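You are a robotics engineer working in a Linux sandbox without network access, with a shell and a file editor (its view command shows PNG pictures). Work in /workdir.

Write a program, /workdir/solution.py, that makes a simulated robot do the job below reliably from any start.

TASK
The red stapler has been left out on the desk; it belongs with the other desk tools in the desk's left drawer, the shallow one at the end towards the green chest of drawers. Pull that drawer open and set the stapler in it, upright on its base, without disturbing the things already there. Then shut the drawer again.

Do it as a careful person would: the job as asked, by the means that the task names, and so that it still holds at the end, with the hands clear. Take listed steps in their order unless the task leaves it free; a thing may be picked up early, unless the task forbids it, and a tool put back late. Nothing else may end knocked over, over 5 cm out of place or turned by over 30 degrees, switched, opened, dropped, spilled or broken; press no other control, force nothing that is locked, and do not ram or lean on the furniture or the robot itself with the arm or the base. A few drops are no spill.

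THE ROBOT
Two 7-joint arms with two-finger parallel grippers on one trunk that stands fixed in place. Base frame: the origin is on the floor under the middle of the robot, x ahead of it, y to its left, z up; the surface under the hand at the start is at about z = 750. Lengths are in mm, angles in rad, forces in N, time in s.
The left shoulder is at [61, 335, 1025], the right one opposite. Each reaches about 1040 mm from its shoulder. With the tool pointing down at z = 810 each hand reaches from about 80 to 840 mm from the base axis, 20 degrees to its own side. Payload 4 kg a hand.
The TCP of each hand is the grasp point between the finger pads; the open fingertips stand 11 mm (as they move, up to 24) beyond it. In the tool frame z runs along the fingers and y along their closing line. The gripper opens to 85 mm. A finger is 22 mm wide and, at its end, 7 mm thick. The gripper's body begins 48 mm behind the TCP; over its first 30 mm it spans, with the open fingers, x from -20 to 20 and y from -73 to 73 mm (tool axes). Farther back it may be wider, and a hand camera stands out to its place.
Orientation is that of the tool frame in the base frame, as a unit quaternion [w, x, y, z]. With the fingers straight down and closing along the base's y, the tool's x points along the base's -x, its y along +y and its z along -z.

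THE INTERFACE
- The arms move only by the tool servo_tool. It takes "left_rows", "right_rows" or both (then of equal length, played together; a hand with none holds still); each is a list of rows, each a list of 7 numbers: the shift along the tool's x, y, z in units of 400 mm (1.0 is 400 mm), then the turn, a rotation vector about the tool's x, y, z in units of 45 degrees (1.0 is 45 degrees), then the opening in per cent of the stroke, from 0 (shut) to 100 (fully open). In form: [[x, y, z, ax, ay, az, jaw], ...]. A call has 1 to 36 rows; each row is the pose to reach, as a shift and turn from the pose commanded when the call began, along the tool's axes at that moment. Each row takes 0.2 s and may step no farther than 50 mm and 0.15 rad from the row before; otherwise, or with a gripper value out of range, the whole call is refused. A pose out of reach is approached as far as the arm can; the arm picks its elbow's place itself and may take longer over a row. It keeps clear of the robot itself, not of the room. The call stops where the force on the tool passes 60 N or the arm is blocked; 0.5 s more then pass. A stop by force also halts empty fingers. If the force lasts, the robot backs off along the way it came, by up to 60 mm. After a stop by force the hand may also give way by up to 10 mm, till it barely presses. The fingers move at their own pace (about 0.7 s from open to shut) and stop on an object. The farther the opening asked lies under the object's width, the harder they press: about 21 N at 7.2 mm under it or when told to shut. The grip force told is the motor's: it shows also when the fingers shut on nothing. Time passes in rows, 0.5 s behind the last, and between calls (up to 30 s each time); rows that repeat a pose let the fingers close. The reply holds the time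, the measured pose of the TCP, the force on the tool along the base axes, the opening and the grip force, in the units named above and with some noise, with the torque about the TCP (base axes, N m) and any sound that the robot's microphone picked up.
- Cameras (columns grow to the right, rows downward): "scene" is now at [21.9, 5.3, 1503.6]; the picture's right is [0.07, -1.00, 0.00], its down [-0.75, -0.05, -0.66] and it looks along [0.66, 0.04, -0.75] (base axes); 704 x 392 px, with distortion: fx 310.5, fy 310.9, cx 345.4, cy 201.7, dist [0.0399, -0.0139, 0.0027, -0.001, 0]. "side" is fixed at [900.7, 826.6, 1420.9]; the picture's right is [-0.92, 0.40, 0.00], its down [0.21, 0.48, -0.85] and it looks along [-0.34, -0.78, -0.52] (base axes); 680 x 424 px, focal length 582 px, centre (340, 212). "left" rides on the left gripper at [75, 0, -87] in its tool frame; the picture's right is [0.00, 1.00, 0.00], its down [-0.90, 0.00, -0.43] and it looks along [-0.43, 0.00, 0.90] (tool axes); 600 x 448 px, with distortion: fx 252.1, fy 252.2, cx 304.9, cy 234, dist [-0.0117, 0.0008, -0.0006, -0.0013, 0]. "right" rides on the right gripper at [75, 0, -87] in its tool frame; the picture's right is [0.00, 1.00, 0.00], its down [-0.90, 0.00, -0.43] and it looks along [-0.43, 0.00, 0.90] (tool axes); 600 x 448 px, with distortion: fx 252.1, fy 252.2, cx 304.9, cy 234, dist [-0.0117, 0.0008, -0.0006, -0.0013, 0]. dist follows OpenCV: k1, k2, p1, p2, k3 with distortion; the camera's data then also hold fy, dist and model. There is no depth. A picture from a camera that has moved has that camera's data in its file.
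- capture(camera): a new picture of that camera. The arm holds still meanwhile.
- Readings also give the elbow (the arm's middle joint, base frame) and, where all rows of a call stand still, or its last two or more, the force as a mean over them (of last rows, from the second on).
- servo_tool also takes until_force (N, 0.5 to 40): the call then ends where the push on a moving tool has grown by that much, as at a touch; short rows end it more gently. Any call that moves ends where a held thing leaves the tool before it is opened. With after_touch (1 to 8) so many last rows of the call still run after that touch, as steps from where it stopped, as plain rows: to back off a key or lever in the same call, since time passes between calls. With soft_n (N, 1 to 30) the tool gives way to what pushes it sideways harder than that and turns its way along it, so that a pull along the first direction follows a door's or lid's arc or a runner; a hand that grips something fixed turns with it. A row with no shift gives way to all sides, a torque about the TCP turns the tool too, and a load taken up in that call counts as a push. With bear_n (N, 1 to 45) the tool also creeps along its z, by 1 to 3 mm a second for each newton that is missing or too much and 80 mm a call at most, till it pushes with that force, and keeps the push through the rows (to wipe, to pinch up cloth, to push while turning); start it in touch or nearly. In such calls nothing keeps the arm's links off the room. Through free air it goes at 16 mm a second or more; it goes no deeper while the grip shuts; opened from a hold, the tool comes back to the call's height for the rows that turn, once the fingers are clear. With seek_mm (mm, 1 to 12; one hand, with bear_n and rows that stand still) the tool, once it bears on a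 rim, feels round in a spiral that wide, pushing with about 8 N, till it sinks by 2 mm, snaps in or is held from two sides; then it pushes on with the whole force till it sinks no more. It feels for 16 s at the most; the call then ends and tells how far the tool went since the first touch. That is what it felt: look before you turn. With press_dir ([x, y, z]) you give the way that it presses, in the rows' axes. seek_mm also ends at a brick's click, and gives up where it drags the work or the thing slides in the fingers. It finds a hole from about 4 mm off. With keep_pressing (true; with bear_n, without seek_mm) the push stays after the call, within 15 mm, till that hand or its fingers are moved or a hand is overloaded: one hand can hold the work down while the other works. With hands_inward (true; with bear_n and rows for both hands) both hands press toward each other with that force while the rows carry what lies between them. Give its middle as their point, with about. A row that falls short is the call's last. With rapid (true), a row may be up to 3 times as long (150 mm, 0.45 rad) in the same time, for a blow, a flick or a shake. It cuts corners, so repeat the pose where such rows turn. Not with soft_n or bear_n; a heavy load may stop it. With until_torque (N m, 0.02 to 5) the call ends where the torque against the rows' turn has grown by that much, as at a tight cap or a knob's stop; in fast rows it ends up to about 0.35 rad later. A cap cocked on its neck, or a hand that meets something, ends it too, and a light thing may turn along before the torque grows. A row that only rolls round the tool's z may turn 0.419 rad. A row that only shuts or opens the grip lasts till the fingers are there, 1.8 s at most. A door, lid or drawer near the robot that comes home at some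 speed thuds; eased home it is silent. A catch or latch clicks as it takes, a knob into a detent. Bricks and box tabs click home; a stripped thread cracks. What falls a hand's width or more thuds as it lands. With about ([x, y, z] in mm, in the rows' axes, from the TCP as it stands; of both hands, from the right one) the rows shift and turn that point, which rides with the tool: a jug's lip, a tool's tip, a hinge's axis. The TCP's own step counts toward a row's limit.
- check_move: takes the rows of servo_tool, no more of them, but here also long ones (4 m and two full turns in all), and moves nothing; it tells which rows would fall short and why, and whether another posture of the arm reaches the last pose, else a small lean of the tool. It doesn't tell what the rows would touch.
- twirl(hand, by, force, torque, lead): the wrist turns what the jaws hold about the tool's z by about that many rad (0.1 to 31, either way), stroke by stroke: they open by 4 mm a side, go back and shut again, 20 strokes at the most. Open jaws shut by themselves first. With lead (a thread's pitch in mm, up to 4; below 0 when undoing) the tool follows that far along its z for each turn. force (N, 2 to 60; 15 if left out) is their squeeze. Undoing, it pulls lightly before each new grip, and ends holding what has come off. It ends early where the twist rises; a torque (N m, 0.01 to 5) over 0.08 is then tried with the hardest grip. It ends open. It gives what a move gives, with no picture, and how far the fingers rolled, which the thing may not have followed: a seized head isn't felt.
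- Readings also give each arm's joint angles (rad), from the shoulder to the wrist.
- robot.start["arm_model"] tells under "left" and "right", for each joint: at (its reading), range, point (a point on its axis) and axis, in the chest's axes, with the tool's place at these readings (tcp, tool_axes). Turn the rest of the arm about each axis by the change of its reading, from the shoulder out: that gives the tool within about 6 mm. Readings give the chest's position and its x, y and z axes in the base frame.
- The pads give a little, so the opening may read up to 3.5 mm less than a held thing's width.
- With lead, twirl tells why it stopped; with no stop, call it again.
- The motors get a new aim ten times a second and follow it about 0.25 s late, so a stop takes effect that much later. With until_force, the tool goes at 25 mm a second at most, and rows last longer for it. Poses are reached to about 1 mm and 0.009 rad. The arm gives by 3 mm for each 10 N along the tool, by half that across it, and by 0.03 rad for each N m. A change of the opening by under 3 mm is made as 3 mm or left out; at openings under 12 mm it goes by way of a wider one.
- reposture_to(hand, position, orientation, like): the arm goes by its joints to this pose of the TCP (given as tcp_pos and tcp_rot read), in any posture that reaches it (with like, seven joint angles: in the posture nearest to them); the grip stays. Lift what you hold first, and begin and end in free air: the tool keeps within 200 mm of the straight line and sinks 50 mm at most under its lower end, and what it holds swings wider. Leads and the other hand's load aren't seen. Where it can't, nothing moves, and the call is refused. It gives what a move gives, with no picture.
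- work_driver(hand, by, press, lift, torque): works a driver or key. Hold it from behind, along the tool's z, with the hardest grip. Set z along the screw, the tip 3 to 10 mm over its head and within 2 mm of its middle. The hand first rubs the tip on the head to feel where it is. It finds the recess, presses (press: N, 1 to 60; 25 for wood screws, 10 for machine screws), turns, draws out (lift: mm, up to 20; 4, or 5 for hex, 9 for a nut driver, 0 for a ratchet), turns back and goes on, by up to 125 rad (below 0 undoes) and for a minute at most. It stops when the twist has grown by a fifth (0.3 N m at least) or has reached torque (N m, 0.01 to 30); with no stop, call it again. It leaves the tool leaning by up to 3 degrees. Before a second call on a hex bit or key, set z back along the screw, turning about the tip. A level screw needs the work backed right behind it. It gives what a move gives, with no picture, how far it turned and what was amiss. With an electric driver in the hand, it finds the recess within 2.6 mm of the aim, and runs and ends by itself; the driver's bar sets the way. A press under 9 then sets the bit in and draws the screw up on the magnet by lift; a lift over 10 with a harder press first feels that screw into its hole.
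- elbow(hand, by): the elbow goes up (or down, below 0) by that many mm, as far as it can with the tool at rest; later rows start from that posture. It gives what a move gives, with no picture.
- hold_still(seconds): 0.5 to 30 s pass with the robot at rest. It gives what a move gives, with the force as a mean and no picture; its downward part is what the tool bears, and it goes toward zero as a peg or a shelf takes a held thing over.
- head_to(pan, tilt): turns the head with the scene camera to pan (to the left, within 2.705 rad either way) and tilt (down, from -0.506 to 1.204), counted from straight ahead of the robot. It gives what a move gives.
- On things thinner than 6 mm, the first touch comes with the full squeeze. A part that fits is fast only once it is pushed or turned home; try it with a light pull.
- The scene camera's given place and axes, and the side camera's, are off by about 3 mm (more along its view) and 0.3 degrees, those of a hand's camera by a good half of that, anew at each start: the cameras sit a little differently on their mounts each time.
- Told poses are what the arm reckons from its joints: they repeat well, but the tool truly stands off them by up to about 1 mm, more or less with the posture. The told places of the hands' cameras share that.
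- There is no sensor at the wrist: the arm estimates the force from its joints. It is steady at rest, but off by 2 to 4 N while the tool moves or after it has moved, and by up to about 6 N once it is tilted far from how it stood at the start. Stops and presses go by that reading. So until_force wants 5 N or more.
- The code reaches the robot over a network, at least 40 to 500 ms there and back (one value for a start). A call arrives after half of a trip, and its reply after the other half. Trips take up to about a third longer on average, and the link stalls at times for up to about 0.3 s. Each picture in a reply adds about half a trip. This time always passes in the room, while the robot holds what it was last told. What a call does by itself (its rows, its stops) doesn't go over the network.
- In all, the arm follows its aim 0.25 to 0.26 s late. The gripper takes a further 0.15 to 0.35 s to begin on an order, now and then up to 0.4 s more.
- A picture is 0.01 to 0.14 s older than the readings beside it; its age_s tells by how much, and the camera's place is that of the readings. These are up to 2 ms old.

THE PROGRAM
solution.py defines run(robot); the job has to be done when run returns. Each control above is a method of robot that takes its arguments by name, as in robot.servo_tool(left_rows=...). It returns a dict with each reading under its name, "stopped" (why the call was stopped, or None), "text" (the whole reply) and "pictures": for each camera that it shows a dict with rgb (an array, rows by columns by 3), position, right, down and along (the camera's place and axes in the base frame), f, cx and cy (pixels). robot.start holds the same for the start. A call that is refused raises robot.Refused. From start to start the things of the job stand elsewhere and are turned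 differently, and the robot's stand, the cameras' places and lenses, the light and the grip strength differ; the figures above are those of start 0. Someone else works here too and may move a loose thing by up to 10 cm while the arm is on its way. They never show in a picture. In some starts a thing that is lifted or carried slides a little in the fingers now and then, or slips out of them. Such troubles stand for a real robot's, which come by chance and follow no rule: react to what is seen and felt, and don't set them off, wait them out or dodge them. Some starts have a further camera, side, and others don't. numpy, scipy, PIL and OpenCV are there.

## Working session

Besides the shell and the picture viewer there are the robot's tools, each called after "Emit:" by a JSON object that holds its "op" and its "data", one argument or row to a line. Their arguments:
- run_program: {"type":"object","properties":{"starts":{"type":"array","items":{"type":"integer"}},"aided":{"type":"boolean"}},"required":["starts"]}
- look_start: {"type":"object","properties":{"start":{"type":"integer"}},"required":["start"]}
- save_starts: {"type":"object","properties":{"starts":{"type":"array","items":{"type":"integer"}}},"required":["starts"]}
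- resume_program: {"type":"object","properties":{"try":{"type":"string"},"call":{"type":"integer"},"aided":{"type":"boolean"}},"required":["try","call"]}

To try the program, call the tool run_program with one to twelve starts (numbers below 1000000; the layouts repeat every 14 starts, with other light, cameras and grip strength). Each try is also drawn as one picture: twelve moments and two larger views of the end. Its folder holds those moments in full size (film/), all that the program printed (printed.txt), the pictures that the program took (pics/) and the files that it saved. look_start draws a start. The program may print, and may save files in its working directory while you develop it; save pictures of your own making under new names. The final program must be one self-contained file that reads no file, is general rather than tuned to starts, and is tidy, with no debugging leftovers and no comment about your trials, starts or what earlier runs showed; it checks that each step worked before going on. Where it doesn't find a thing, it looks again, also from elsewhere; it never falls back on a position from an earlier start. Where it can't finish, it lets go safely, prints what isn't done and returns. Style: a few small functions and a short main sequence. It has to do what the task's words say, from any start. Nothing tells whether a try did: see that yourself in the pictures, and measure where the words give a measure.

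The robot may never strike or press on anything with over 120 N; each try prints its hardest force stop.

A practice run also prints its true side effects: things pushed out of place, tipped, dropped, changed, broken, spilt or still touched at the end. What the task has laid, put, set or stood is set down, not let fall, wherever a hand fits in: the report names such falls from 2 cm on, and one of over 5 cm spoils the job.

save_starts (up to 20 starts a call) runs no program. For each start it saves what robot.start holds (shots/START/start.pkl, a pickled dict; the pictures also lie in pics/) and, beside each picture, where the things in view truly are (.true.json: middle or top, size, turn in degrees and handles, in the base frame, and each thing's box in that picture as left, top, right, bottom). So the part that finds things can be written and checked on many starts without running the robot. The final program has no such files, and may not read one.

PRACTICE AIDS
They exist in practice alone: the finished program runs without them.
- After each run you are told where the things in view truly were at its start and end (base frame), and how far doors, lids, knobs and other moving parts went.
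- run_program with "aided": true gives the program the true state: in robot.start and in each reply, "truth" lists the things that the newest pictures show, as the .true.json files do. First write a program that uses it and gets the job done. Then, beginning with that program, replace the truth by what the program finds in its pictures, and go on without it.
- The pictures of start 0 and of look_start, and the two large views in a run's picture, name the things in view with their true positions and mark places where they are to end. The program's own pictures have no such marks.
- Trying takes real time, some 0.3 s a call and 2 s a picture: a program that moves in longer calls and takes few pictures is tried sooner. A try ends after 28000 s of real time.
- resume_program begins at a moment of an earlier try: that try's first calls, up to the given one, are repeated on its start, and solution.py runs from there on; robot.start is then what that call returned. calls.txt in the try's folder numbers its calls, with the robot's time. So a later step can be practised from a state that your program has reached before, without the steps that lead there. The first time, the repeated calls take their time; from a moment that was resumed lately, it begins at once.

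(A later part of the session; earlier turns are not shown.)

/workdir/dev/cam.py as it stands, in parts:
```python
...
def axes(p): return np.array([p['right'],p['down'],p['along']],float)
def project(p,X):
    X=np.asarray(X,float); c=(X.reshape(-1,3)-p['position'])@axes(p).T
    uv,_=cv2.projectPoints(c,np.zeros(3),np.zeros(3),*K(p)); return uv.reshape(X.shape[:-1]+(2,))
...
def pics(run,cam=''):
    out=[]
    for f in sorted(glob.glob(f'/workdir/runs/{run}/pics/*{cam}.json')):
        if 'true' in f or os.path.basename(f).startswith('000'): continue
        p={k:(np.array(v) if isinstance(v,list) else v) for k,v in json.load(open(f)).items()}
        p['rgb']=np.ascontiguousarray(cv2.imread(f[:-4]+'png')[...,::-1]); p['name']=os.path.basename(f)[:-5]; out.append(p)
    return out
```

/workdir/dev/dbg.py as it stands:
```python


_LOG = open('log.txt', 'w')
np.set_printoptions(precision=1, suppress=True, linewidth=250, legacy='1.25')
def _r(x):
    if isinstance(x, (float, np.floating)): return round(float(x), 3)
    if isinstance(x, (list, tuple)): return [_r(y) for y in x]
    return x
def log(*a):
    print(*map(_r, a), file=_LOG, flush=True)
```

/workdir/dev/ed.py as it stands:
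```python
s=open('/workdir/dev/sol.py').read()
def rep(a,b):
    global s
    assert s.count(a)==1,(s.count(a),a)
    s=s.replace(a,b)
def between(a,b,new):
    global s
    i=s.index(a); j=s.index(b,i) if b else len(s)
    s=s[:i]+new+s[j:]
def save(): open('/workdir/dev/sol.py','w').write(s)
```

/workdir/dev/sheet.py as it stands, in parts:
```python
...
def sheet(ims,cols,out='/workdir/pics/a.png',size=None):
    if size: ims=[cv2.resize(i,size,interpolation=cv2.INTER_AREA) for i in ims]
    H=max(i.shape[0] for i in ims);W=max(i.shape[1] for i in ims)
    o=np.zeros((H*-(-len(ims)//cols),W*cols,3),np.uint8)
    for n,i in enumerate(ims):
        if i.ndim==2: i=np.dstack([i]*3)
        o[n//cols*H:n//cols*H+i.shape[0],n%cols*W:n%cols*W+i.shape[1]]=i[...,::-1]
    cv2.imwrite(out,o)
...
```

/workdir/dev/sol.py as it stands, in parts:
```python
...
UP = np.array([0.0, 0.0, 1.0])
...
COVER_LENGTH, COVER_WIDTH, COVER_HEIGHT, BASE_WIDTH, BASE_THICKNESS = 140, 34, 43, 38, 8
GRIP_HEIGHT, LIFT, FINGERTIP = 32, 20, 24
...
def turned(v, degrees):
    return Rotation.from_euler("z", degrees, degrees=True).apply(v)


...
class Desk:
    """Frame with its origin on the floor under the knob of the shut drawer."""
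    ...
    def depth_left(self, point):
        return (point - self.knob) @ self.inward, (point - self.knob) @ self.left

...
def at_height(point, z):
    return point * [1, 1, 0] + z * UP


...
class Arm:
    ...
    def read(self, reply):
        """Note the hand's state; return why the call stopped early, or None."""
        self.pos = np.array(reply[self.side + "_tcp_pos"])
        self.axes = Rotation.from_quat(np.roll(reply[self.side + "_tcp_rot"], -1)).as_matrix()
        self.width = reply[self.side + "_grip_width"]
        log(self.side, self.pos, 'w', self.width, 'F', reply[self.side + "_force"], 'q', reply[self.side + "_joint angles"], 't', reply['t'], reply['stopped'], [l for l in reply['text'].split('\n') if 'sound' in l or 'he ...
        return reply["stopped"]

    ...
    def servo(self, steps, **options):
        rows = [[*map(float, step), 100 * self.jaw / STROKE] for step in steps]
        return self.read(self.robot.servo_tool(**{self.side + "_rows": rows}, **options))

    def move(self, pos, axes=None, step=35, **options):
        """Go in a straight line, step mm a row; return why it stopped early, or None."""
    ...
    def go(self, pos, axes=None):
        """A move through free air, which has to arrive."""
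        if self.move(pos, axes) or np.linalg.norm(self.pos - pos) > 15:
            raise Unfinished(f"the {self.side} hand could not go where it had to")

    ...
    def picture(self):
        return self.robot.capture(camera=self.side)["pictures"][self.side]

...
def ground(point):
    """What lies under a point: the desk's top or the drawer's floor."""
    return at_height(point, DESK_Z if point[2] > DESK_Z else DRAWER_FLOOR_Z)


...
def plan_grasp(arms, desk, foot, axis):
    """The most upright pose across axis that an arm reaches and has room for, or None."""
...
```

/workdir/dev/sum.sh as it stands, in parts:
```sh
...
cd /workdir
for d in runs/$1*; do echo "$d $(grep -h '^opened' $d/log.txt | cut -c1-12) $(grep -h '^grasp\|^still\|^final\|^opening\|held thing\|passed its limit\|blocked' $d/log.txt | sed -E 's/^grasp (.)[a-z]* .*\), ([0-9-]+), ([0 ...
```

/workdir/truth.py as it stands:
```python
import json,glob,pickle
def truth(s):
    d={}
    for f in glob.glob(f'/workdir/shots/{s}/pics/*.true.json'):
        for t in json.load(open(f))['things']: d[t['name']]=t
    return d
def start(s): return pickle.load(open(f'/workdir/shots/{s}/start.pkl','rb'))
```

Emit:
{"op": "run_program", "data": {
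  "starts": [5,9,3],
  "aided": true
}}

```text
start 5: the program ran to its end; ended at 120 s after 68 calls; force stops 0; side effects: stapler tipped; picture: runs/010_start5/film.png
truly, at the start (base frame, mm): desk left drawer middle [964.0, -246.0, 633.0], slid to 0.0 (shut 0.0, open 380.0); stapler middle [693.0, -328.0, 766.0], turned -165.0 degrees; stapler arm middle [692.0, -328.0, 791.0], turned to -0.0 degrees (shut 0.0, open 9.0); pen middle [708.0, -664.0, 755.0], turned -65.0 degrees
truly, at the end (base frame, mm): desk left drawer middle [964.0, -246.0, 633.0], slid to 0.0 (shut 0.0, open 380.0); stapler middle [711.0, -403.0, 769.0], turned -167.0 degrees; stapler arm middle [716.0, -427.0, 768.0], turned to -0.0 degrees (shut 0.0, open 9.0); pen middle [708.0, -664.0, 755.0], turned -65.0 degrees; index card middle [842.0, -615.0, 750.0], its own corners [[856.0, -542.0, 750.0], [771.0, -637.0, 750.0], [827.0, -688.0, 750.0], [912.0, -593.0, 750.0]], 100% lying open; pencil middle [680.0, -720.0, 754.0], turned -53.0 degrees
truly, parts that move: desk left drawer slides from 0 (shut) to 380 (open) mm: 0 at the start, 0 to 0 on the way, 0 at the end; stapler arm turns from 0 (shut) to 9 (open) degrees: -0 at the start, -0 to -0 on the way, -0 at the end
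knocked True [ 712. -412.  784.] 20 side ok True
  righted False right 0 0 [ 713. -420.  784.] 20
  righted False right 0 0 [ 714. -422.  784.] 20
  righted False right 0 0 [ 714. -427.  784.] 20
  righted False right 0 0 [ 714. -430.  786.] 20

start 9: the program ran to its end; ended at 101 s after 64 calls; force stops 0; side effects: stapler tipped; picture: runs/010_start9/film.png
truly, at the start (base frame, mm): desk left drawer middle [964.0, -246.0, 633.0], slid to 0.0 (shut 0.0, open 380.0); stapler middle [638.0, -423.0, 766.0], turned -138.0 degrees; stapler arm middle [637.0, -424.0, 791.0], turned to -0.0 degrees (shut 0.0, open 9.0)
truly, at the end (base frame, mm): desk left drawer middle [964.0, -246.0, 633.0], slid to 0.0 (shut 0.0, open 380.0); stapler middle [580.0, -441.0, 769.0], turned -137.0 degrees; stapler arm middle [562.0, -424.0, 768.0], turned to -0.0 degrees (shut 0.0, open 9.0); pen middle [664.0, -708.0, 755.0], turned -65.0 degrees; pencil middle [636.0, -764.0, 754.0], turned -53.0 degrees; index card middle [842.0, -615.0, 750.0], its own corners [[856.0, -542.0, 750.0], [771.0, -637.0, 750.0], [827.0, -688.0, 750.0], [912.0, -593.0, 750.0]], 100% lying open; coaster middle [559.0, -813.0, 753.0], turned -135.0 degrees
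truly, parts that move: desk left drawer slides from 0 (shut) to 380 (open) mm: 0 at the start, 0 to 0 on the way, 0 at the end; stapler arm turns from 0 (shut) to 9 (open) degrees: -0 at the start, -0 to -0 on the way, -0 at the end; desk right drawer slides from 0 (shut) to 380 (open) mm: 0 at the start, 0 to 0 on the way, 0 at the end
knocked False [ 629. -496.  792.] 35 side ok True
knocked True [ 567. -430.  771.] 21 side ok True
  righted False right 0 0 [ 566. -429.  775.] 21
  righted False right 0 0 [ 564. -428.  776.] 20
  righted False right 0 0 [ 558. -421.  774.] 20

start 3: the program ran to its end; ended at 126 s after 76 calls; force stops 0; side effects: none; picture: runs/010_start3/film.png
truly, at the start (base frame, mm): desk left drawer middle [964.0, -246.0, 633.0], slid to 0.0 (shut 0.0, open 380.0); stapler middle [693.0, -416.0, 766.0], turned 128.0 degrees; stapler arm middle [692.0, -415.0, 791.0], turned to -0.0 degrees (shut 0.0, open 9.0)
truly, at the end (base frame, mm): desk left drawer middle [964.0, -246.0, 633.0], slid to 0.0 (shut 0.0, open 380.0); stapler middle [692.0, -425.0, 766.0], turned 130.0 degrees; stapler arm middle [692.0, -423.0, 791.0], turned to -0.0 degrees (shut 0.0, open 9.0); pen middle [669.0, -703.0, 755.0], turned -65.0 degrees; index card middle [842.0, -615.0, 750.0], its own corners [[856.0, -542.0, 750.0], [771.0, -637.0, 750.0], [827.0, -688.0, 750.0], [912.0, -593.0, 750.0]], 100% lying open; pencil middle [641.0, -759.0, 754.0], turned -53.0 degrees; coaster middle [559.0, -813.0, 753.0], turned -135.0 degrees
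truly, parts that move: desk left drawer slides from 0 (shut) to 380 (open) mm: 0 at the start, 0 to 0 on the way, 0 at the end; stapler arm turns from 0 (shut) to 9 (open) degrees: -0 at the start, -0 to -0 on the way, -0 at the end; desk right drawer slides from 0 (shut) to 380 (open) mm: 0 at the start, 0 to 0 on the way, 0 at the end
knocked True [ 759. -359.  776.] 21 side ok True
  righted True right 0 0 [ 715. -403.  795.] 36
knocked True [ 655. -455.  777.] 20 side ok True
  righted False right 0 0 [ 653. -456.  779.] 18
  righted False right 0 0 [ 643. -463.  780.] 18
  righted True right 0 0 [ 693. -425.  794.] 36
```

```bash
cd /workdir && for s in 5 9 3; do grep -B1 -A1 '^touch' runs/010_start$s/log.txt | sed -E 's/ q \[[^]]*\]//' | cut -c1-75 | grep -v '^--' | paste - - - ; done; cd dev; python - <<'EOF'
from cam import *; from sheet import sheet
ims=[]
for r in ('010_start5','010_start9','010_start3'):
    ps=[p for p in pics(r,'right') if p['position'][2]<930][:4]
    for p in ps:
        im=p['rgb'][60:400,100:520].copy(); cv2.putText(im,r[4:]+' '+p['name'][:3],(5,25),0,.8,(0,255,0),2); ims.append(im)
sheet(ims,4)
EOF
```

```text
right [ 705.9 -371.1  811.9] w 0.0 F [-0.7, 0.1, 1.9] t 49.9 stopped in row	touch [ 0.   0.2 -0.1]	right [ 701.  -335.4  798.1] w 0.0 F [1.4, -0.4, 0.0] t 54.4 None []
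right [ 707.9 -379.2  812.1] w 0.0 F [1.2, 1.1, 0.8] t 69.1 stopped in row 	touch [0.6 0.1 0.1]	right [ 701.6 -343.8  797.9] w 0.0 F [2.5, -0.8, 0.1] t 73.6 None []
right [ 707.8 -381.4  812. ] w 0.0 F [1.7, 0.3, 0.4] t 87.6 stopped in row 	touch [-0.4  0.3  0. ]	right [ 702.8 -345.5  797.8] w 0.0 F [1.8, -0.3, 0.9] t 92.0 None []
right [ 708.1 -385.4  811.9] w 0.0 F [0.2, -0.7, 1.9] t 106.9 stopped in ro	touch [-0.8  0.5 -0.1]	right [ 704.3 -349.3  798.3] w 0.0 F [0.6, -0.3, -0.2] t 111.3 None []
right [ 597.8 -458.6  811.8] w 0.0 F [0.1, 0.5, 2.0] t 56.3 stopped in row 	touch [ 0.1 -1.1 -0.2]	right [ 624.6 -482.7  797.6] w 0.0 F [-1.3, 0.9, 1.1] t 60.3 None []
right [ 596.4 -456.6  811.8] w 0.0 F [0.3, 0.2, 1.2] t 72.9 stopped in row 	touch [-0.5 -0.2 -0.2]	right [ 624.1 -480.3  797.8] w 0.0 F [-1.1, 0.1, 1.3] t 76.9 None []
right [ 595.1 -454.5  811.9] w 0.0 F [-0.7, 1.0, 1.6] t 90.2 stopped in row	touch [-0.  -0.1 -0.1]	right [ 622.4 -477.9  797.9] w 0.0 F [0.4, 0.8, -0.5] t 94.2 None []
right [ 731.4 -389.7  811.9] w 0.0 F [0.6, -0.2, 0.4] t 45.1 stopped in row	touch [-0.  -0.3 -0.1]	right [ 707.1 -417.5  798.7] w 0.0 F [-1.6, -1.1, 1.5] t 49.2 None []
right [ 690.  -431.5  811.9] w 0.0 F [1.2, -1.7, 0.4] t 75.2 stopped in row	touch [ 0.8  0.1 -0.1]	right [ 719.2 -411.2  799.4] w 0.0 F [0.1, 0.9, -0.2] t 80.1 None []
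right [ 687.1 -433.6  811.9] w 0.0 F [0.8, -0.8, 1.2] t 93.9 stopped in row	touch [ 0.4 -0.1 -0.1]	right [ 717.  -414.5  797.6] w 0.0 F [0.2, -0.7, 0.5] t 98.0 None []
right [ 677.9 -440.3  811.8] w 0.0 F [1.0, -0.3, 0.5] t 113.4 stopped in ro	touch [ 0.4 -0.  -0.2]	right [ 708.2 -417.9  798.7] w 0.0 F [0.9, 1.8, 1.5] t 117.6 None []
```

View /workdir/pics/a.png

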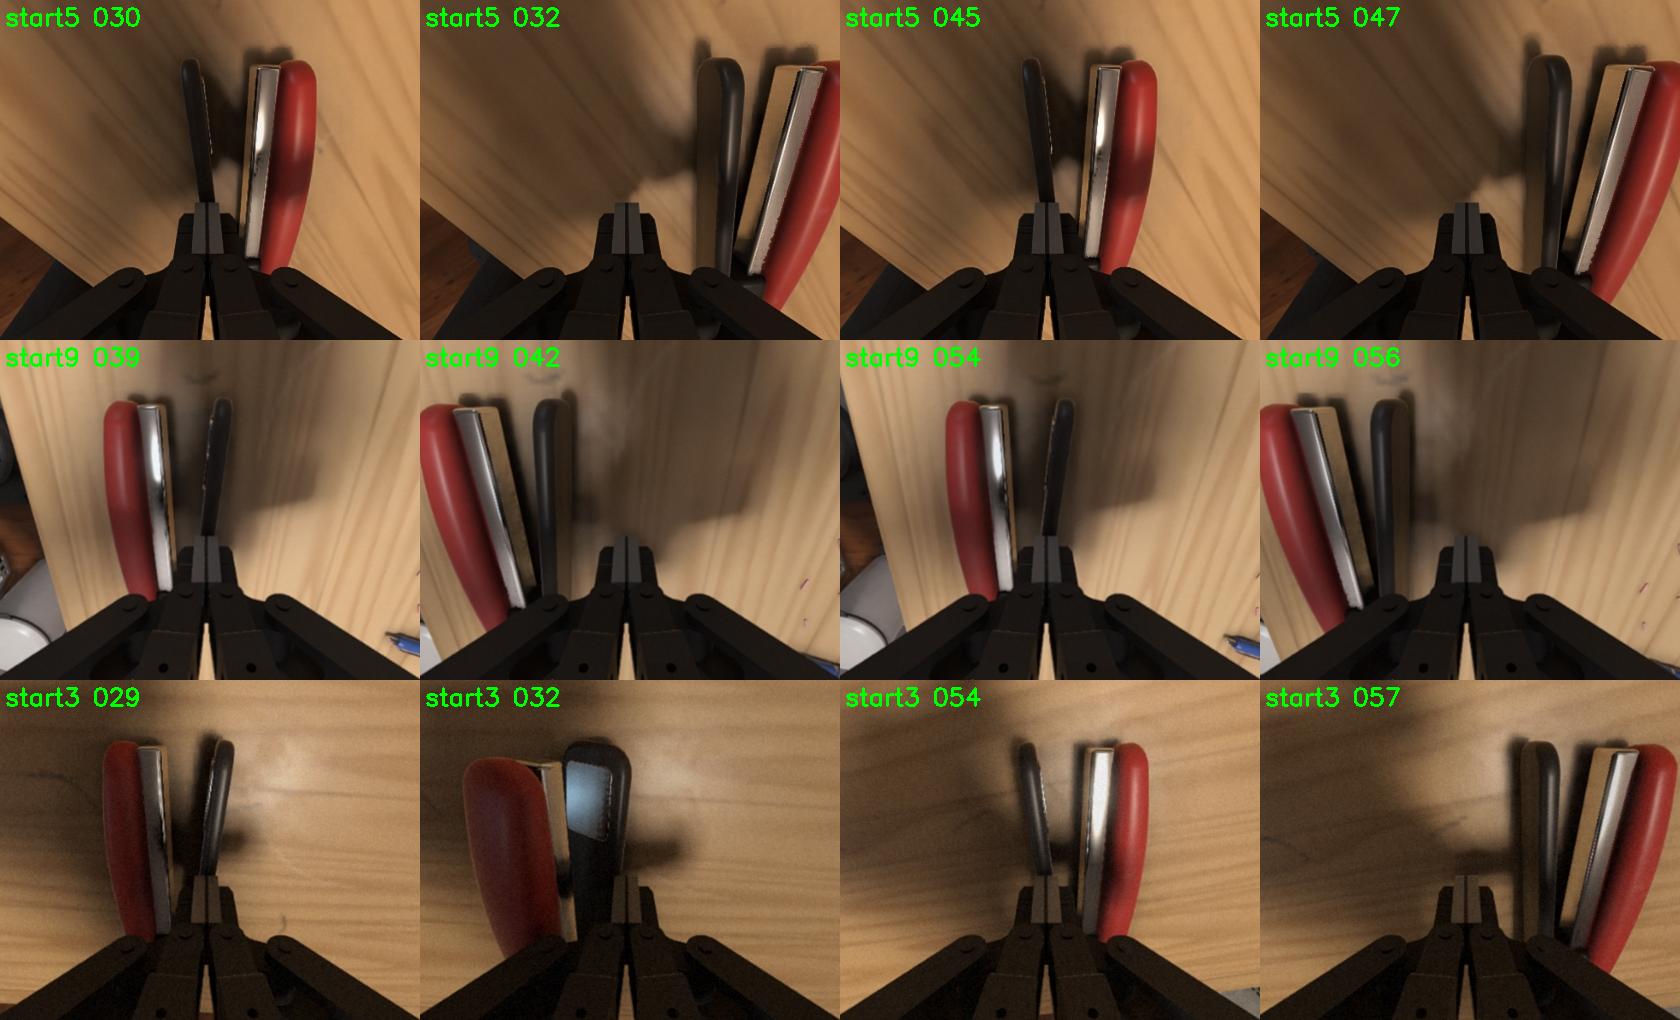

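```bash
cd /workdir/dev && python - <<'EOF'
from ed import *
between("    edge = ground(cover.centre) + (COVER","    arm.jaw = 0\n    arm.go(at_height(edge","    edge = ground(cover.centre) + (COVER_HEIGHT - 4) * out + BASE_WIDTH * UP - FINGERTIP * axes[:, 2]\n")
between("    angles = np.radians(np.arange(-12","    arm.picture()  #DBG\n    arm.move(arm.pos + 25 * out",'''    angles, span = np.radians(np.arange(0, 66, 4)), BASE_WIDTH - BASE_THICKNESS
    roll = np.outer(span * np.sin(angles) + BASE_THICKNESS * angles, out) + np.outer(span * (np.cos(angles) - 1) - 3, UP)
    arm.servo(np.c_[roll @ arm.axes / 400, np.zeros_like(roll)])
''')
save()
EOF
cd .. && cat dev/sol.py dev/dbg.py dev/harness_tip.py > solution.py
```

```text
(no output)
```

Emit:
{"op": "run_program", "data": {
  "starts": [5,9,8,10],
  "aided": true
}}

```text
start 5: the program ran to its end; ended at 153 s after 92 calls; force stops 0; side effects: none; picture: runs/011_start5/film.png
truly, at the start (base frame, mm): desk left drawer middle [964.0, -246.0, 633.0], slid to 0.0 (shut 0.0, open 380.0); stapler middle [693.0, -328.0, 766.0], turned -165.0 degrees; stapler arm middle [692.0, -328.0, 791.0], turned to -0.0 degrees (shut 0.0, open 9.0); pen middle [708.0, -664.0, 755.0], turned -65.0 degrees
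truly, at the end (base frame, mm): desk left drawer middle [964.0, -246.0, 633.0], slid to 0.0 (shut 0.0, open 380.0); stapler middle [718.0, -383.0, 766.0], turned -176.0 degrees; stapler arm middle [716.0, -383.0, 791.0], turned to -0.0 degrees (shut 0.0, open 9.0); pen middle [708.0, -664.0, 755.0], turned -65.0 degrees; index card middle [842.0, -615.0, 750.0], its own corners [[856.0, -542.0, 750.0], [771.0, -637.0, 750.0], [827.0, -688.0, 750.0], [912.0, -593.0, 750.0]], 100% lying open; pencil middle [680.0, -720.0, 754.0], turned -53.0 degrees
truly, parts that move: desk left drawer slides from 0 (shut) to 380 (open) mm: 0 at the start, 0 to 0 on the way, 0 at the end; stapler arm turns from 0 (shut) to 9 (open) degrees: -0 at the start, -0 to 1.6 on the way, -0 at the end
knocked True [ 710. -412.  785.] 20 side ok True
  righted True right 0 0 [ 700. -351.  801.] 35
knocked True [ 712. -420.  785.] 19 side ok True
  righted True right 0 0 [ 705. -359.  801.] 35
knocked True [ 714. -428.  785.] 20 side ok True
  righted True right 0 0 [ 710. -371.  803.] 35
knocked True [ 716. -441.  787.] 19 side ok True
  righted True right 0 0 [ 716. -382.  802.] 35

start 9: the program ran to its end; ended at 136 s after 92 calls; force stops 0; side effects: none; picture: runs/011_start9/film.png
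truly, at the start (base frame, mm): desk left drawer middle [964.0, -246.0, 633.0], slid to 0.0 (shut 0.0, open 380.0); stapler middle [638.0, -423.0, 766.0], turned -138.0 degrees; stapler arm middle [637.0, -424.0, 791.0], turned to -0.0 degrees (shut 0.0, open 9.0)
truly, at the end (base frame, mm): desk left drawer middle [964.0, -246.0, 633.0], slid to 0.0 (shut 0.0, open 380.0); stapler middle [651.0, -424.0, 766.0], turned -145.0 degrees; stapler arm middle [650.0, -425.0, 791.0], turned to -0.0 degrees (shut 0.0, open 9.0); pen middle [664.0, -708.0, 755.0], turned -65.0 degrees; index card middle [842.0, -615.0, 750.0], its own corners [[856.0, -542.0, 750.0], [771.0, -637.0, 750.0], [827.0, -688.0, 750.0], [912.0, -593.0, 750.0]], 100% lying open; pencil middle [636.0, -764.0, 754.0], turned -53.0 degrees; coaster middle [559.0, -813.0, 753.0], turned -135.0 degrees
truly, parts that move: desk left drawer slides from 0 (shut) to 380 (open) mm: 0 at the start, 0 to 0 on the way, 0 at the end; stapler arm turns from 0 (shut) to 9 (open) degrees: -0 at the start, -0 to 1.3 on the way, -0 at the end; desk right drawer slides from 0 (shut) to 380 (open) mm: 0 at the start, 0 to 0 on the way, 0 at the end
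knocked True [ 685. -481.  773.] 21 side ok True
  righted True right 0 0 [ 649. -431.  793.] 36
knocked True [ 688. -490.  776.] 20 side ok True
  righted True right 0 0 [ 655. -437.  791.] 36
knocked True [ 690. -498.  776.] 21 side ok True
  righted True right 0 0 [ 660. -443.  793.] 37
knocked True [ 618. -376.  775.] 21 side ok True
  righted True right 0 0 [ 651. -424.  793.] 36

start 8: the program crashed; ended at 43 s after 21 calls; force stops 0; side effects: none; picture: runs/011_start8/film.png
truly, at the start (base frame, mm): desk left drawer middle [964.0, -246.0, 633.0], slid to 0.0 (shut 0.0, open 380.0); stapler middle [837.0, -358.0, 766.0], turned -112.0 degrees; stapler arm middle [837.0, -359.0, 791.0], turned to -0.0 degrees (shut 0.0, open 9.0)
truly, at the end (base frame, mm): desk left drawer middle [964.0, -246.0, 633.0], slid to 0.0 (shut 0.0, open 380.0); stapler middle [902.0, -386.0, 766.0], turned -81.0 degrees; stapler arm middle [903.0, -387.0, 791.0], turned to -0.0 degrees (shut 0.0, open 9.0); eraser crumb middle [808.0, -440.0, 751.0], turned -49.0 degrees; eraser crumb middle [815.0, -469.0, 751.0], turned -43.0 degrees; eraser crumb middle [812.0, -493.0, 751.0], turned 7.0 degrees; eraser crumb middle [780.0, -476.0, 751.0], turned -120.0 degrees; eraser crumb middle [755.0, -486.0, 751.0], turned -68.0 degrees; eraser crumb middle [774.0, -520.0, 751.0], turned -67.0 degrees; eraser crumb middle [749.0, -525.0, 751.0], turned 32.0 degrees; index card middle [842.0, -615.0, 750.0], its own corners [[856.0, -542.0, 750.0], [771.0, -637.0, 750.0], [827.0, -688.0, 750.0], [912.0, -593.0, 750.0]], 100% lying open; sponge middle [1075.0, -580.0, 766.0]; rubber stamp middle [957.0, -702.0, 789.0], turned -135.0 degrees; pen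 middle [674.0, -660.0, 755.0], turned -65.0 degrees; handkerchief middle [1248.0, -275.0, 759.0], its own corners [[1237.0, -60.0, 760.0], [1049.0, -269.0, 763.0], [1255.0, -469.0, 758.0], [1443.0, -261.0, 759.0]], 100% lying open; ironing pad middle [1248.0, -272.0, 754.0], turned -135.0 degrees
truly, parts that move: desk left drawer slides from 0 (shut) to 380 (open) mm: 0 at the start, 0 to 0 on the way, 0 at the end; stapler arm turns from 0 (shut) to 9 (open) degrees: -0 at the start, -0 to -0 on the way, -0 at the end
knocked False [ 901. -386.  794.] 37 side ok False
Traceback (most recent call last):
  File "solution.py", line 660, in run
    arm.go(p - 45 * side + 60 * UP, axes); arm.go(p - 45 * side)
    ~~~~~~^^^^^^^^^^^^^^^^^^^^^^^^^^^^^^^
  File "solution.py", line 118, in go
    raise Unfinished(f"the {self.side} hand could not go where it had to")
<run_path>.Unfinished: the right hand could not go where it had to

start 10: the program ran to its end; ended at 94 s after 68 calls; force stops 0; side effects: stapler tipped; picture: runs/011_start10/film.png
truly, at the start (base frame, mm): desk left drawer middle [928.0, -140.0, 633.0], slid to 0.0 (shut 0.0, open 380.0); stapler middle [798.0, -44.0, 766.0], turned -145.0 degrees; stapler arm middle [797.0, -45.0, 791.0], turned to -0.0 degrees (shut 0.0, open 9.0)
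truly, at the end (base frame, mm): desk left drawer middle [928.0, -140.0, 633.0], slid to 0.0 (shut 0.0, open 380.0); stapler middle [847.0, -118.0, 769.0], turned -148.0 degrees; stapler arm middle [859.0, -140.0, 768.0], turned to -0.0 degrees (shut 0.0, open 9.0); index card middle [806.0, -509.0, 750.0], its own corners [[820.0, -436.0, 750.0], [735.0, -531.0, 750.0], [792.0, -582.0, 750.0], [877.0, -487.0, 750.0]], 100% lying open
truly, parts that move: desk left drawer slides from 0 (shut) to 380 (open) mm: 0 at the start, 0 to 0 on the way, 0 at the end; stapler arm turns from 0 (shut) to 9 (open) degrees: -0 at the start, -0 to -0 on the way, -0 at the end
knocked True [ 845. -114.  781.] 20 side ok True
  righted False right 18 0 [ 847. -119.  779.] 20
  righted False right 21 0 [ 851. -125.  781.] 20
  righted False right 21 0 [ 855. -132.  779.] 20
  righted False right 21 0 [ 859. -140.  780.] 20
```

```bash
cd /workdir && for s in 10 9; do grep -B1 -A1 '^touch' runs/011_start$s/log.txt | sed -E 's/ q \[[^]]*\]//' | cut -c1-70 | grep -v '^--' | paste - - - ; done; cd dev; python - <<'EOF'
from cam import *; from sheet import sheet
ims=[]
for r in ('011_start10',):
    ps=[p for p in pics(r,'right') if p['position'][2]<950][:4]
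    for p in ps:
        im=p['rgb'][100:440,100:520].copy(); cv2.putText(im,r[4:]+' '+p['name'][:3],(5,25),0,.8,(0,255,0),2); ims.append(im)
sheet(ims,4)
EOF
```

```text
right [819.3 -83.6 814.6] w 0.0 F [-0.6, -0.2, 1.6] t 39.7 stopped in 	touch [-0.3 -0.5  3.8]	right [802.2 -51.1 794.3] w 0.0 F [1.2, -0.6, 0.2] t 43.7 None []
right [821.2 -88.2 814.6] w 0.0 F [-1.6, 0.7, 0.7] t 54.7 stopped in r	touch [-0.8 -0.2  4.2]	right [805.1 -56.1 794.2] w 0.0 F [1.1, 0.1, -1.4] t 58.7 None []
right [825.3 -94.7 814.8] w 0.0 F [-1.1, 1.9, 1.3] t 69.8 stopped in r	touch [-0.6 -0.4  4.4]	right [809.6 -61.8 794.4] w 0.0 F [2.0, 1.2, 1.7] t 73.8 None []
right [ 829.4 -101.4  814.7] w 0.0 F [-0.3, 0.1, 2.3] t 84.3 stopped i	touch [-0.6 -0.6  4.3]	right [813.4 -68.9 794.4] w 0.0 F [-0.3, -0.2, 2.9] t 88.3 None []
right [ 663.6 -447.9  811.7] w 0.0 F [-1.7, -0.2, 1.1] t 42.8 stopped 	touch [-0.6  0.1 -0.3]	right [ 645.5 -418.7  795.4] w 0.0 F [-2.7, -0.6, 7.4] t 46.9 None []
right [ 668.9 -455.6  811.7] w 0.0 F [-0.8, -0.5, 2.0] t 69.9 stopped 	touch [-0.6 -0.3 -0.3]	right [ 653.5 -424.   795.4] w 0.0 F [-3.0, 0.0, 5.8] t 74.0 None []
right [ 674.2 -462.2  811.8] w 0.0 F [-0.3, 0.1, 0.8] t 97.6 stopped i	touch [-0.4  0.5 -0.2]	right [ 661.3 -432.8  797. ] w 0.0 F [-3.9, -2.4, 8.2] t 102.0 None []
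right [ 641.1 -406.9  811.6] w 0.0 F [-0.7, -0.1, 0.2] t 125.1 stopped	touch [-0.4  0.1 -0.4]	right [ 664.4 -436.   793.6] w 0.0 F [0.7, -0.9, 3.3] t 129.2 None []
```

View /workdir/pics/a.png

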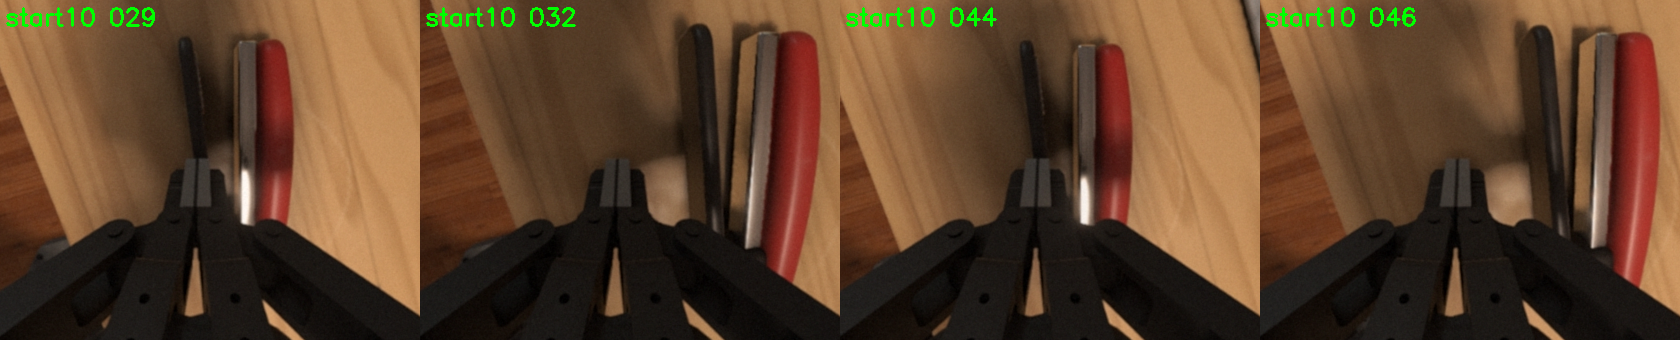

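```bash
cd /workdir && cat dev/sol.py dev/dbg.py dev/harness_tip.py | python -c "
import sys
s=sys.stdin.read()
s=s.replace('''    arm.servo(np.c_[roll @ arm.axes / 400, np.zeros_like(roll)])
''','''    for k in range(0, 16, 3):
        r = roll[k:k + 3] - (roll[k - 1] if k else 0)
        arm.servo(np.c_[r @ arm.axes / 400, np.zeros_like(r)]); arm.picture()
''').replace('for n in range(4):','for n in range(1):')
open('solution.py','w').write(s)"
```

```text
(no output)
```

Emit:
{"op": "run_program", "data": {
  "starts": [10],
  "aided": true
}}

```text
start 10: the program ran to its end; ended at 54 s after 43 calls; force stops 0; side effects: stapler tipped; picture: runs/012_start10/film.png
truly, at the start (base frame, mm): desk left drawer middle [928.0, -140.0, 633.0], slid to 0.0 (shut 0.0, open 380.0); stapler middle [798.0, -44.0, 766.0], turned -145.0 degrees; stapler arm middle [797.0, -45.0, 791.0], turned to -0.0 degrees (shut 0.0, open 9.0)
truly, at the end (base frame, mm): desk left drawer middle [928.0, -140.0, 633.0], slid to 0.0 (shut 0.0, open 380.0); stapler middle [827.0, -89.0, 769.0], turned -146.0 degrees; stapler arm middle [840.0, -110.0, 768.0], turned to -0.0 degrees (shut 0.0, open 9.0)
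truly, parts that move: desk left drawer slides from 0 (shut) to 380 (open) mm: 0 at the start, 0 to 0 on the way, 0 at the end; stapler arm turns from 0 (shut) to 9 (open) degrees: -0 at the start, -0 to -0 on the way, -0 at the end
knocked True [ 835. -103.  780.] 20 side ok True
  righted False right 18 0 [ 839. -110.  780.] 20
```

```bash
cd /workdir && grep -B1 -A7 '^touch' runs/012_start10/log.txt | sed -E 's/ q \[[^]]*\]//' | cut -c1-70; cd dev; python - <<'EOF'
from cam import *; from sheet import sheet
ims=[]
ps=[p for p in pics('012_start10','right') if p['position'][2]<950][:8]
for p in ps:
    im=p['rgb'][100:440,150:570].copy(); cv2.putText(im,p['name'][:3],(5,25),0,.8,(0,255,0),2); ims.append(im)
sheet(ims,4)
EOF
```

```text
right [810.4 -71.9 814.5] w 0.0 F [-0.2, 0.0, 0.6] t 39.7 stopped in r
touch [-0.2  0.   3.7]
right [808.6 -69.3 814.6] w 0.0 F [-2.1, -3.2, 3.3] t 40.9 None []
right [805.2 -60.1 810.5] w 0.0 F [1.0, -1.6, 0.3] t 42.2 None []
right [801.4 -53.2 807.1] w 0.0 F [1.0, -0.8, -0.2] t 43.5 None []
right [798.1 -47.3 803.7] w 0.0 F [0.3, -1.6, -0.5] t 44.7 None []
right [796.1 -42.2 798.5] w 0.0 F [-0.7, -0.2, 0.1] t 46.0 None []
right [794.2 -40.1 794.3] w 0.0 F [-0.8, -1.3, 0.6] t 47.0 None []
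right [782.8 -17.5 794.9] w 0.0 F [-1.0, -0.2, 0.3] t 48.8 None []
```

View /workdir/pics/a.png

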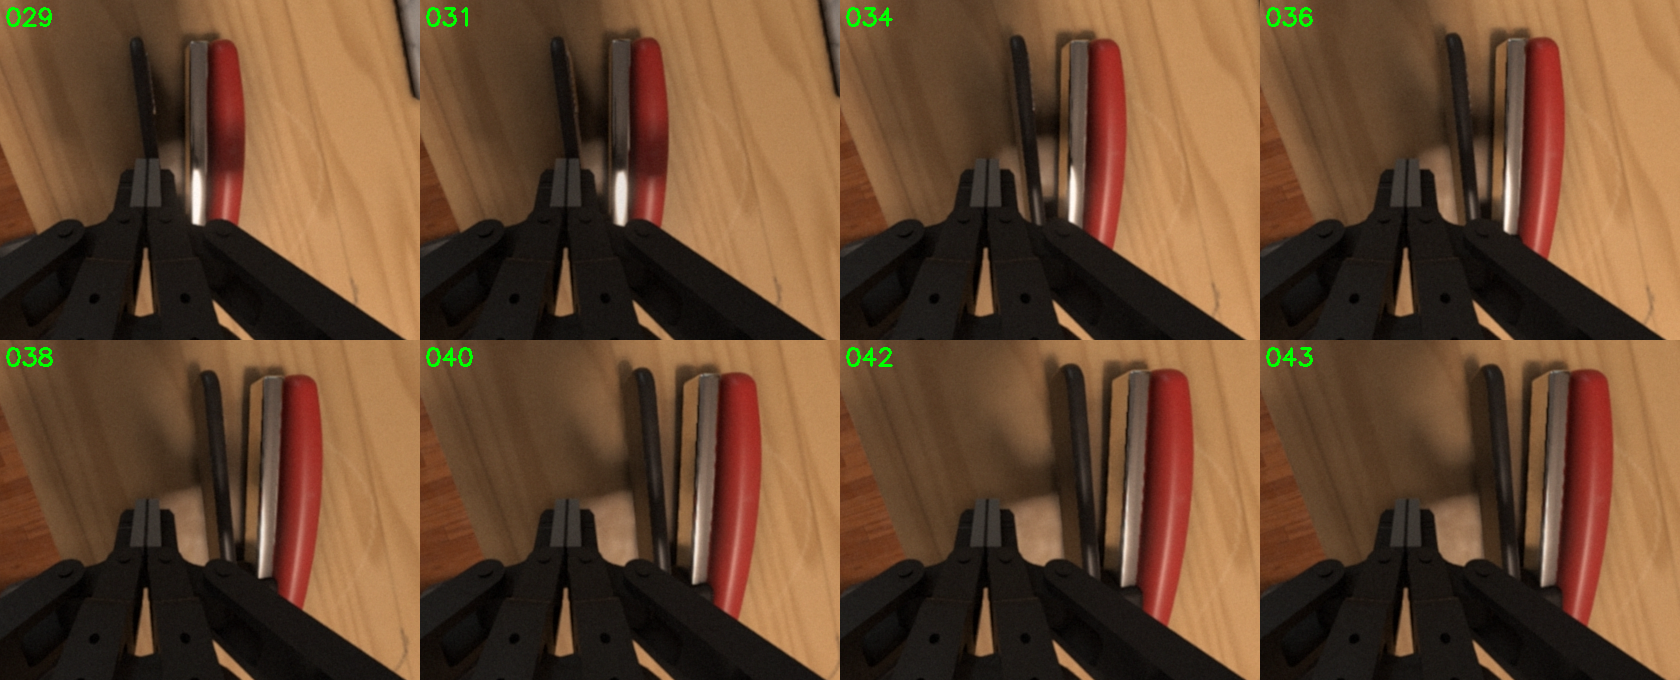

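```bash
cd /workdir && sed -i 's/(COVER_HEIGHT - 4) \* out/(COVER_HEIGHT - BASE_THICKNESS) * out/' dev/sol.py && sed -i 's/for n in range(4):/for n in range(3):/' dev/harness_tip.py && cat dev/sol.py dev/dbg.py dev/harness_tip.py > solution.py
```

```text
(no output)
```

Emit:
{"op": "run_program", "data": {
  "starts": [10,9,12,1],
  "aided": true
}}

```text
start 10: the program ran to its end; ended at 104 s after 72 calls; force stops 0; side effects: none; picture: runs/013_start10/film.png
truly, at the start (base frame, mm): desk left drawer middle [928.0, -140.0, 633.0], slid to 0.0 (shut 0.0, open 380.0); stapler middle [798.0, -44.0, 766.0], turned -145.0 degrees; stapler arm middle [797.0, -45.0, 791.0], turned to -0.0 degrees (shut 0.0, open 9.0)
truly, at the end (base frame, mm): desk left drawer middle [928.0, -140.0, 633.0], slid to 0.0 (shut 0.0, open 380.0); stapler middle [837.0, -90.0, 766.0], turned -157.0 degrees; stapler arm middle [836.0, -90.0, 791.0], turned to -0.0 degrees (shut 0.0, open 9.0); index card middle [806.0, -509.0, 750.0], its own corners [[820.0, -436.0, 750.0], [735.0, -531.0, 750.0], [792.0, -582.0, 750.0], [877.0, -487.0, 750.0]], 100% lying open
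truly, parts that move: desk left drawer slides from 0 (shut) to 380 (open) mm: 0 at the start, 0 to 0 on the way, 0 at the end; stapler arm turns from 0 (shut) to 9 (open) degrees: -0 at the start, -0 to -0 on the way, -0 at the end
knocked True [ 840. -108.  780.] 19 side ok True
  righted True right 18 0 [809. -54. 792.] 36
knocked True [ 850. -123.  780.] 20 side ok True
  righted True right 21 0 [826. -73. 793.] 36
knocked True [ 855. -136.  780.] 19 side ok True
  righted True right 21 0 [835. -86. 795.] 36

start 9: the program ran to its end; ended at 109 s after 72 calls; force stops 0; side effects: none; picture: runs/013_start9/film.png
truly, at the start (base frame, mm): desk left drawer middle [964.0, -246.0, 633.0], slid to 0.0 (shut 0.0, open 380.0); stapler middle [638.0, -423.0, 766.0], turned -138.0 degrees; stapler arm middle [637.0, -424.0, 791.0], turned to -0.0 degrees (shut 0.0, open 9.0)
truly, at the end (base frame, mm): desk left drawer middle [964.0, -246.0, 633.0], slid to 0.0 (shut 0.0, open 380.0); stapler middle [679.0, -457.0, 766.0], turned -150.0 degrees; stapler arm middle [678.0, -457.0, 791.0], turned to -0.0 degrees (shut 0.0, open 9.0); pen middle [664.0, -708.0, 755.0], turned -65.0 degrees; index card middle [842.0, -615.0, 750.0], its own corners [[856.0, -542.0, 750.0], [771.0, -637.0, 750.0], [827.0, -688.0, 750.0], [912.0, -593.0, 750.0]], 100% lying open; pencil middle [636.0, -764.0, 754.0], turned -53.0 degrees; coaster middle [559.0, -813.0, 753.0], turned -135.0 degrees
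truly, parts that move: desk left drawer slides from 0 (shut) to 380 (open) mm: 0 at the start, 0 to 0 on the way, 0 at the end; stapler arm turns from 0 (shut) to 9 (open) degrees: -0 at the start, -0 to -0 on the way, -0 at the end; desk right drawer slides from 0 (shut) to 380 (open) mm: 0 at the start, 0 to 0 on the way, 0 at the end
knocked True [ 685. -481.  775.] 20 side ok True
  righted True right 0 0 [ 651. -431.  793.] 36
knocked True [ 697. -496.  775.] 20 side ok True
  righted True right 0 0 [ 665. -443.  793.] 36
knocked True [ 706. -511.  775.] 20 side ok True
  righted True right 0 0 [ 679. -456.  793.] 36

start 12: the program ran to its end; ended at 89 s after 60 calls; force stops 0; side effects: stapler tipped; picture: runs/013_start12/film.png
truly, at the start (base frame, mm): desk left drawer middle [955.0, 157.0, 633.0], slid to 0.0 (shut 0.0, open 380.0); stapler middle [830.0, -215.0, 766.0], turned -11.0 degrees
truly, at the end (base frame, mm): desk left drawer middle [955.0, 157.0, 633.0], slid to 0.0 (shut 0.0, open 380.0); stapler middle [869.0, -157.0, 769.0], turned 24.0 degrees; stapler arm middle [860.0, -133.0, 768.0], turned to -0.0 degrees (shut 0.0, open 9.0); pen middle [1070.0, -390.0, 755.0], turned -20.0 degrees; index card middle [1130.0, -190.0, 750.0], its own corners [[1089.0, -129.0, 750.0], [1095.0, -256.0, 750.0], [1171.0, -252.0, 750.0], [1165.0, -125.0, 750.0]], 100% lying open; pencil middle [1090.0, -450.0, 754.0], turned -8.0 degrees
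truly, parts that move: desk left drawer slides from 0 (shut) to 380 (open) mm: 0 at the start, 0 to 0 on the way, 0 at the end; stapler arm turns from 0 (shut) to 9 (open) degrees: -0 at the start, -0 to 0.9 on the way, -0 at the end; desk right drawer slides from 0 (shut) to 380 (open) mm: 0 at the start, 0 to 0 on the way, 0 at the end
knocked False [ 877. -142.  789.] 36 side ok False
knocked True [ 895. -219.  777.] 19 side ok True
  righted True right 24 0 [ 879. -158.  796.] 35
knocked True [865. -90. 772.] 20 side ok True
  righted False right 24 0 [ 859. -128.  773.] 20

start 1: the program ran to its end; ended at 99 s after 67 calls; force stops 0; side effects: none; picture: runs/013_start1/film.png
truly, at the start (base frame, mm): desk left drawer middle [964.0, -246.0, 633.0], slid to 0.0 (shut 0.0, open 380.0); stapler middle [784.0, -199.0, 766.0], turned -148.0 degrees; stapler arm middle [783.0, -199.0, 791.0], turned to -0.0 degrees (shut 0.0, open 9.0)
truly, at the end (base frame, mm): desk left drawer middle [964.0, -246.0, 633.0], slid to 0.0 (shut 0.0, open 380.0); stapler middle [763.0, -304.0, 766.0], turned -157.0 degrees; stapler arm middle [762.0, -305.0, 791.0], turned to -0.0 degrees (shut 0.0, open 9.0); index card middle [842.0, -615.0, 750.0], its own corners [[856.0, -542.0, 750.0], [771.0, -637.0, 750.0], [827.0, -688.0, 750.0], [912.0, -593.0, 750.0]], 100% lying open; pen middle [659.0, -713.0, 755.0], turned -65.0 degrees
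truly, parts that move: desk left drawer slides from 0 (shut) to 380 (open) mm: 0 at the start, 0 to 0 on the way, 0 at the end; stapler arm turns from 0 (shut) to 9 (open) degrees: -0 at the start, -0 to 0.5 on the way, -0 at the end
knocked False [ 740. -266.  790.] 36 side ok True
knocked True [ 784. -348.  776.] 20 side ok True
  righted True right 3 0 [ 757. -293.  792.] 36
knocked True [ 787. -357.  775.] 20 side ok True
  righted True right 3 0 [ 764. -300.  792.] 36
```

```bash
cd /workdir/dev && cat > t6.py <<'EOF'
import sys; sys.path.insert(0,'/workdir')
from truth import *
import numpy as np, sol
sol.log=lambda *a:None
class R: start=start(0)
arms=[sol.Arm(R,s) for s in ('left','right')]
print([ (s,[np.round(r,2).tolist() for r in R.start['arm_model'][s]['range']]) for s in ('right',)], arms[0].shoulder)
rng=np.random.default_rng(0)
for s in range(14):
    t=truth(s); t.update(truth(s+14)); d=t['desk left drawer']; inw=-np.array(d['axis']); inw/=np.linalg.norm(inw)
    desk=sol.Desk(np.array(d['handles'][0]),inw); desk.opening=340
    c=np.array(t['stapler']['centre'])*[1,1,0]+[0,0,750]; yaw=t['stapler']['yaw']
    g0=sol.plan_grasp(arms,desk,c,sol.turned([1,0,0],yaw)); res=[]
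    while len(res)<60:
        p=c+sol.turned([rng.uniform(50,100),0,0],rng.uniform(0,360))
        if desk.depth_left(p)[0]<15: continue
        res.append(sol.plan_grasp(arms,desk,p,sol.turned([1,0,0],yaw+rng.uniform(-25,25))))
    print(s,g0.arm.side,g0.pitch,g0.roll,'none',sum(g is None for g in res),'rolled',sum(g is not None and abs(g.roll)>6 for g in res),'staged',sum(g is not None and g.pitch>30 for g in res))
EOF
python t6.py
```

```text
[('right', [[-3.05, 3.05], [-2.2, 2.2], [-3.05, 3.05], [0.03, 2.53], [-3.05, 3.05], [-2.04, 2.04], [-3.05, 3.05]])] [  61.2  335.2 1024.8]
0 right 6 0 none 0 rolled 0 staged 4
1 right 6 0 none 0 rolled 0 staged 0
2 right 27 0 none 0 rolled 8 staged 17
3 right 0 0 none 0 rolled 0 staged 0
4 right 45 0 none 11 rolled 9 staged 38
5 right 0 0 none 0 rolled 0 staged 0
6 right 0 0 none 0 rolled 0 staged 0
7 right 3 0 none 0 rolled 0 staged 0
8 right 24 -6 none 0 rolled 16 staged 14
9 right 0 0 none 0 rolled 0 staged 0
10 right 18 0 none 0 rolled 0 staged 9
11 right 9 0 none 0 rolled 16 staged 6
12 right 15 0 none 0 rolled 0 staged 8
13 right 0 0 none 0 rolled 1 staged 1
```

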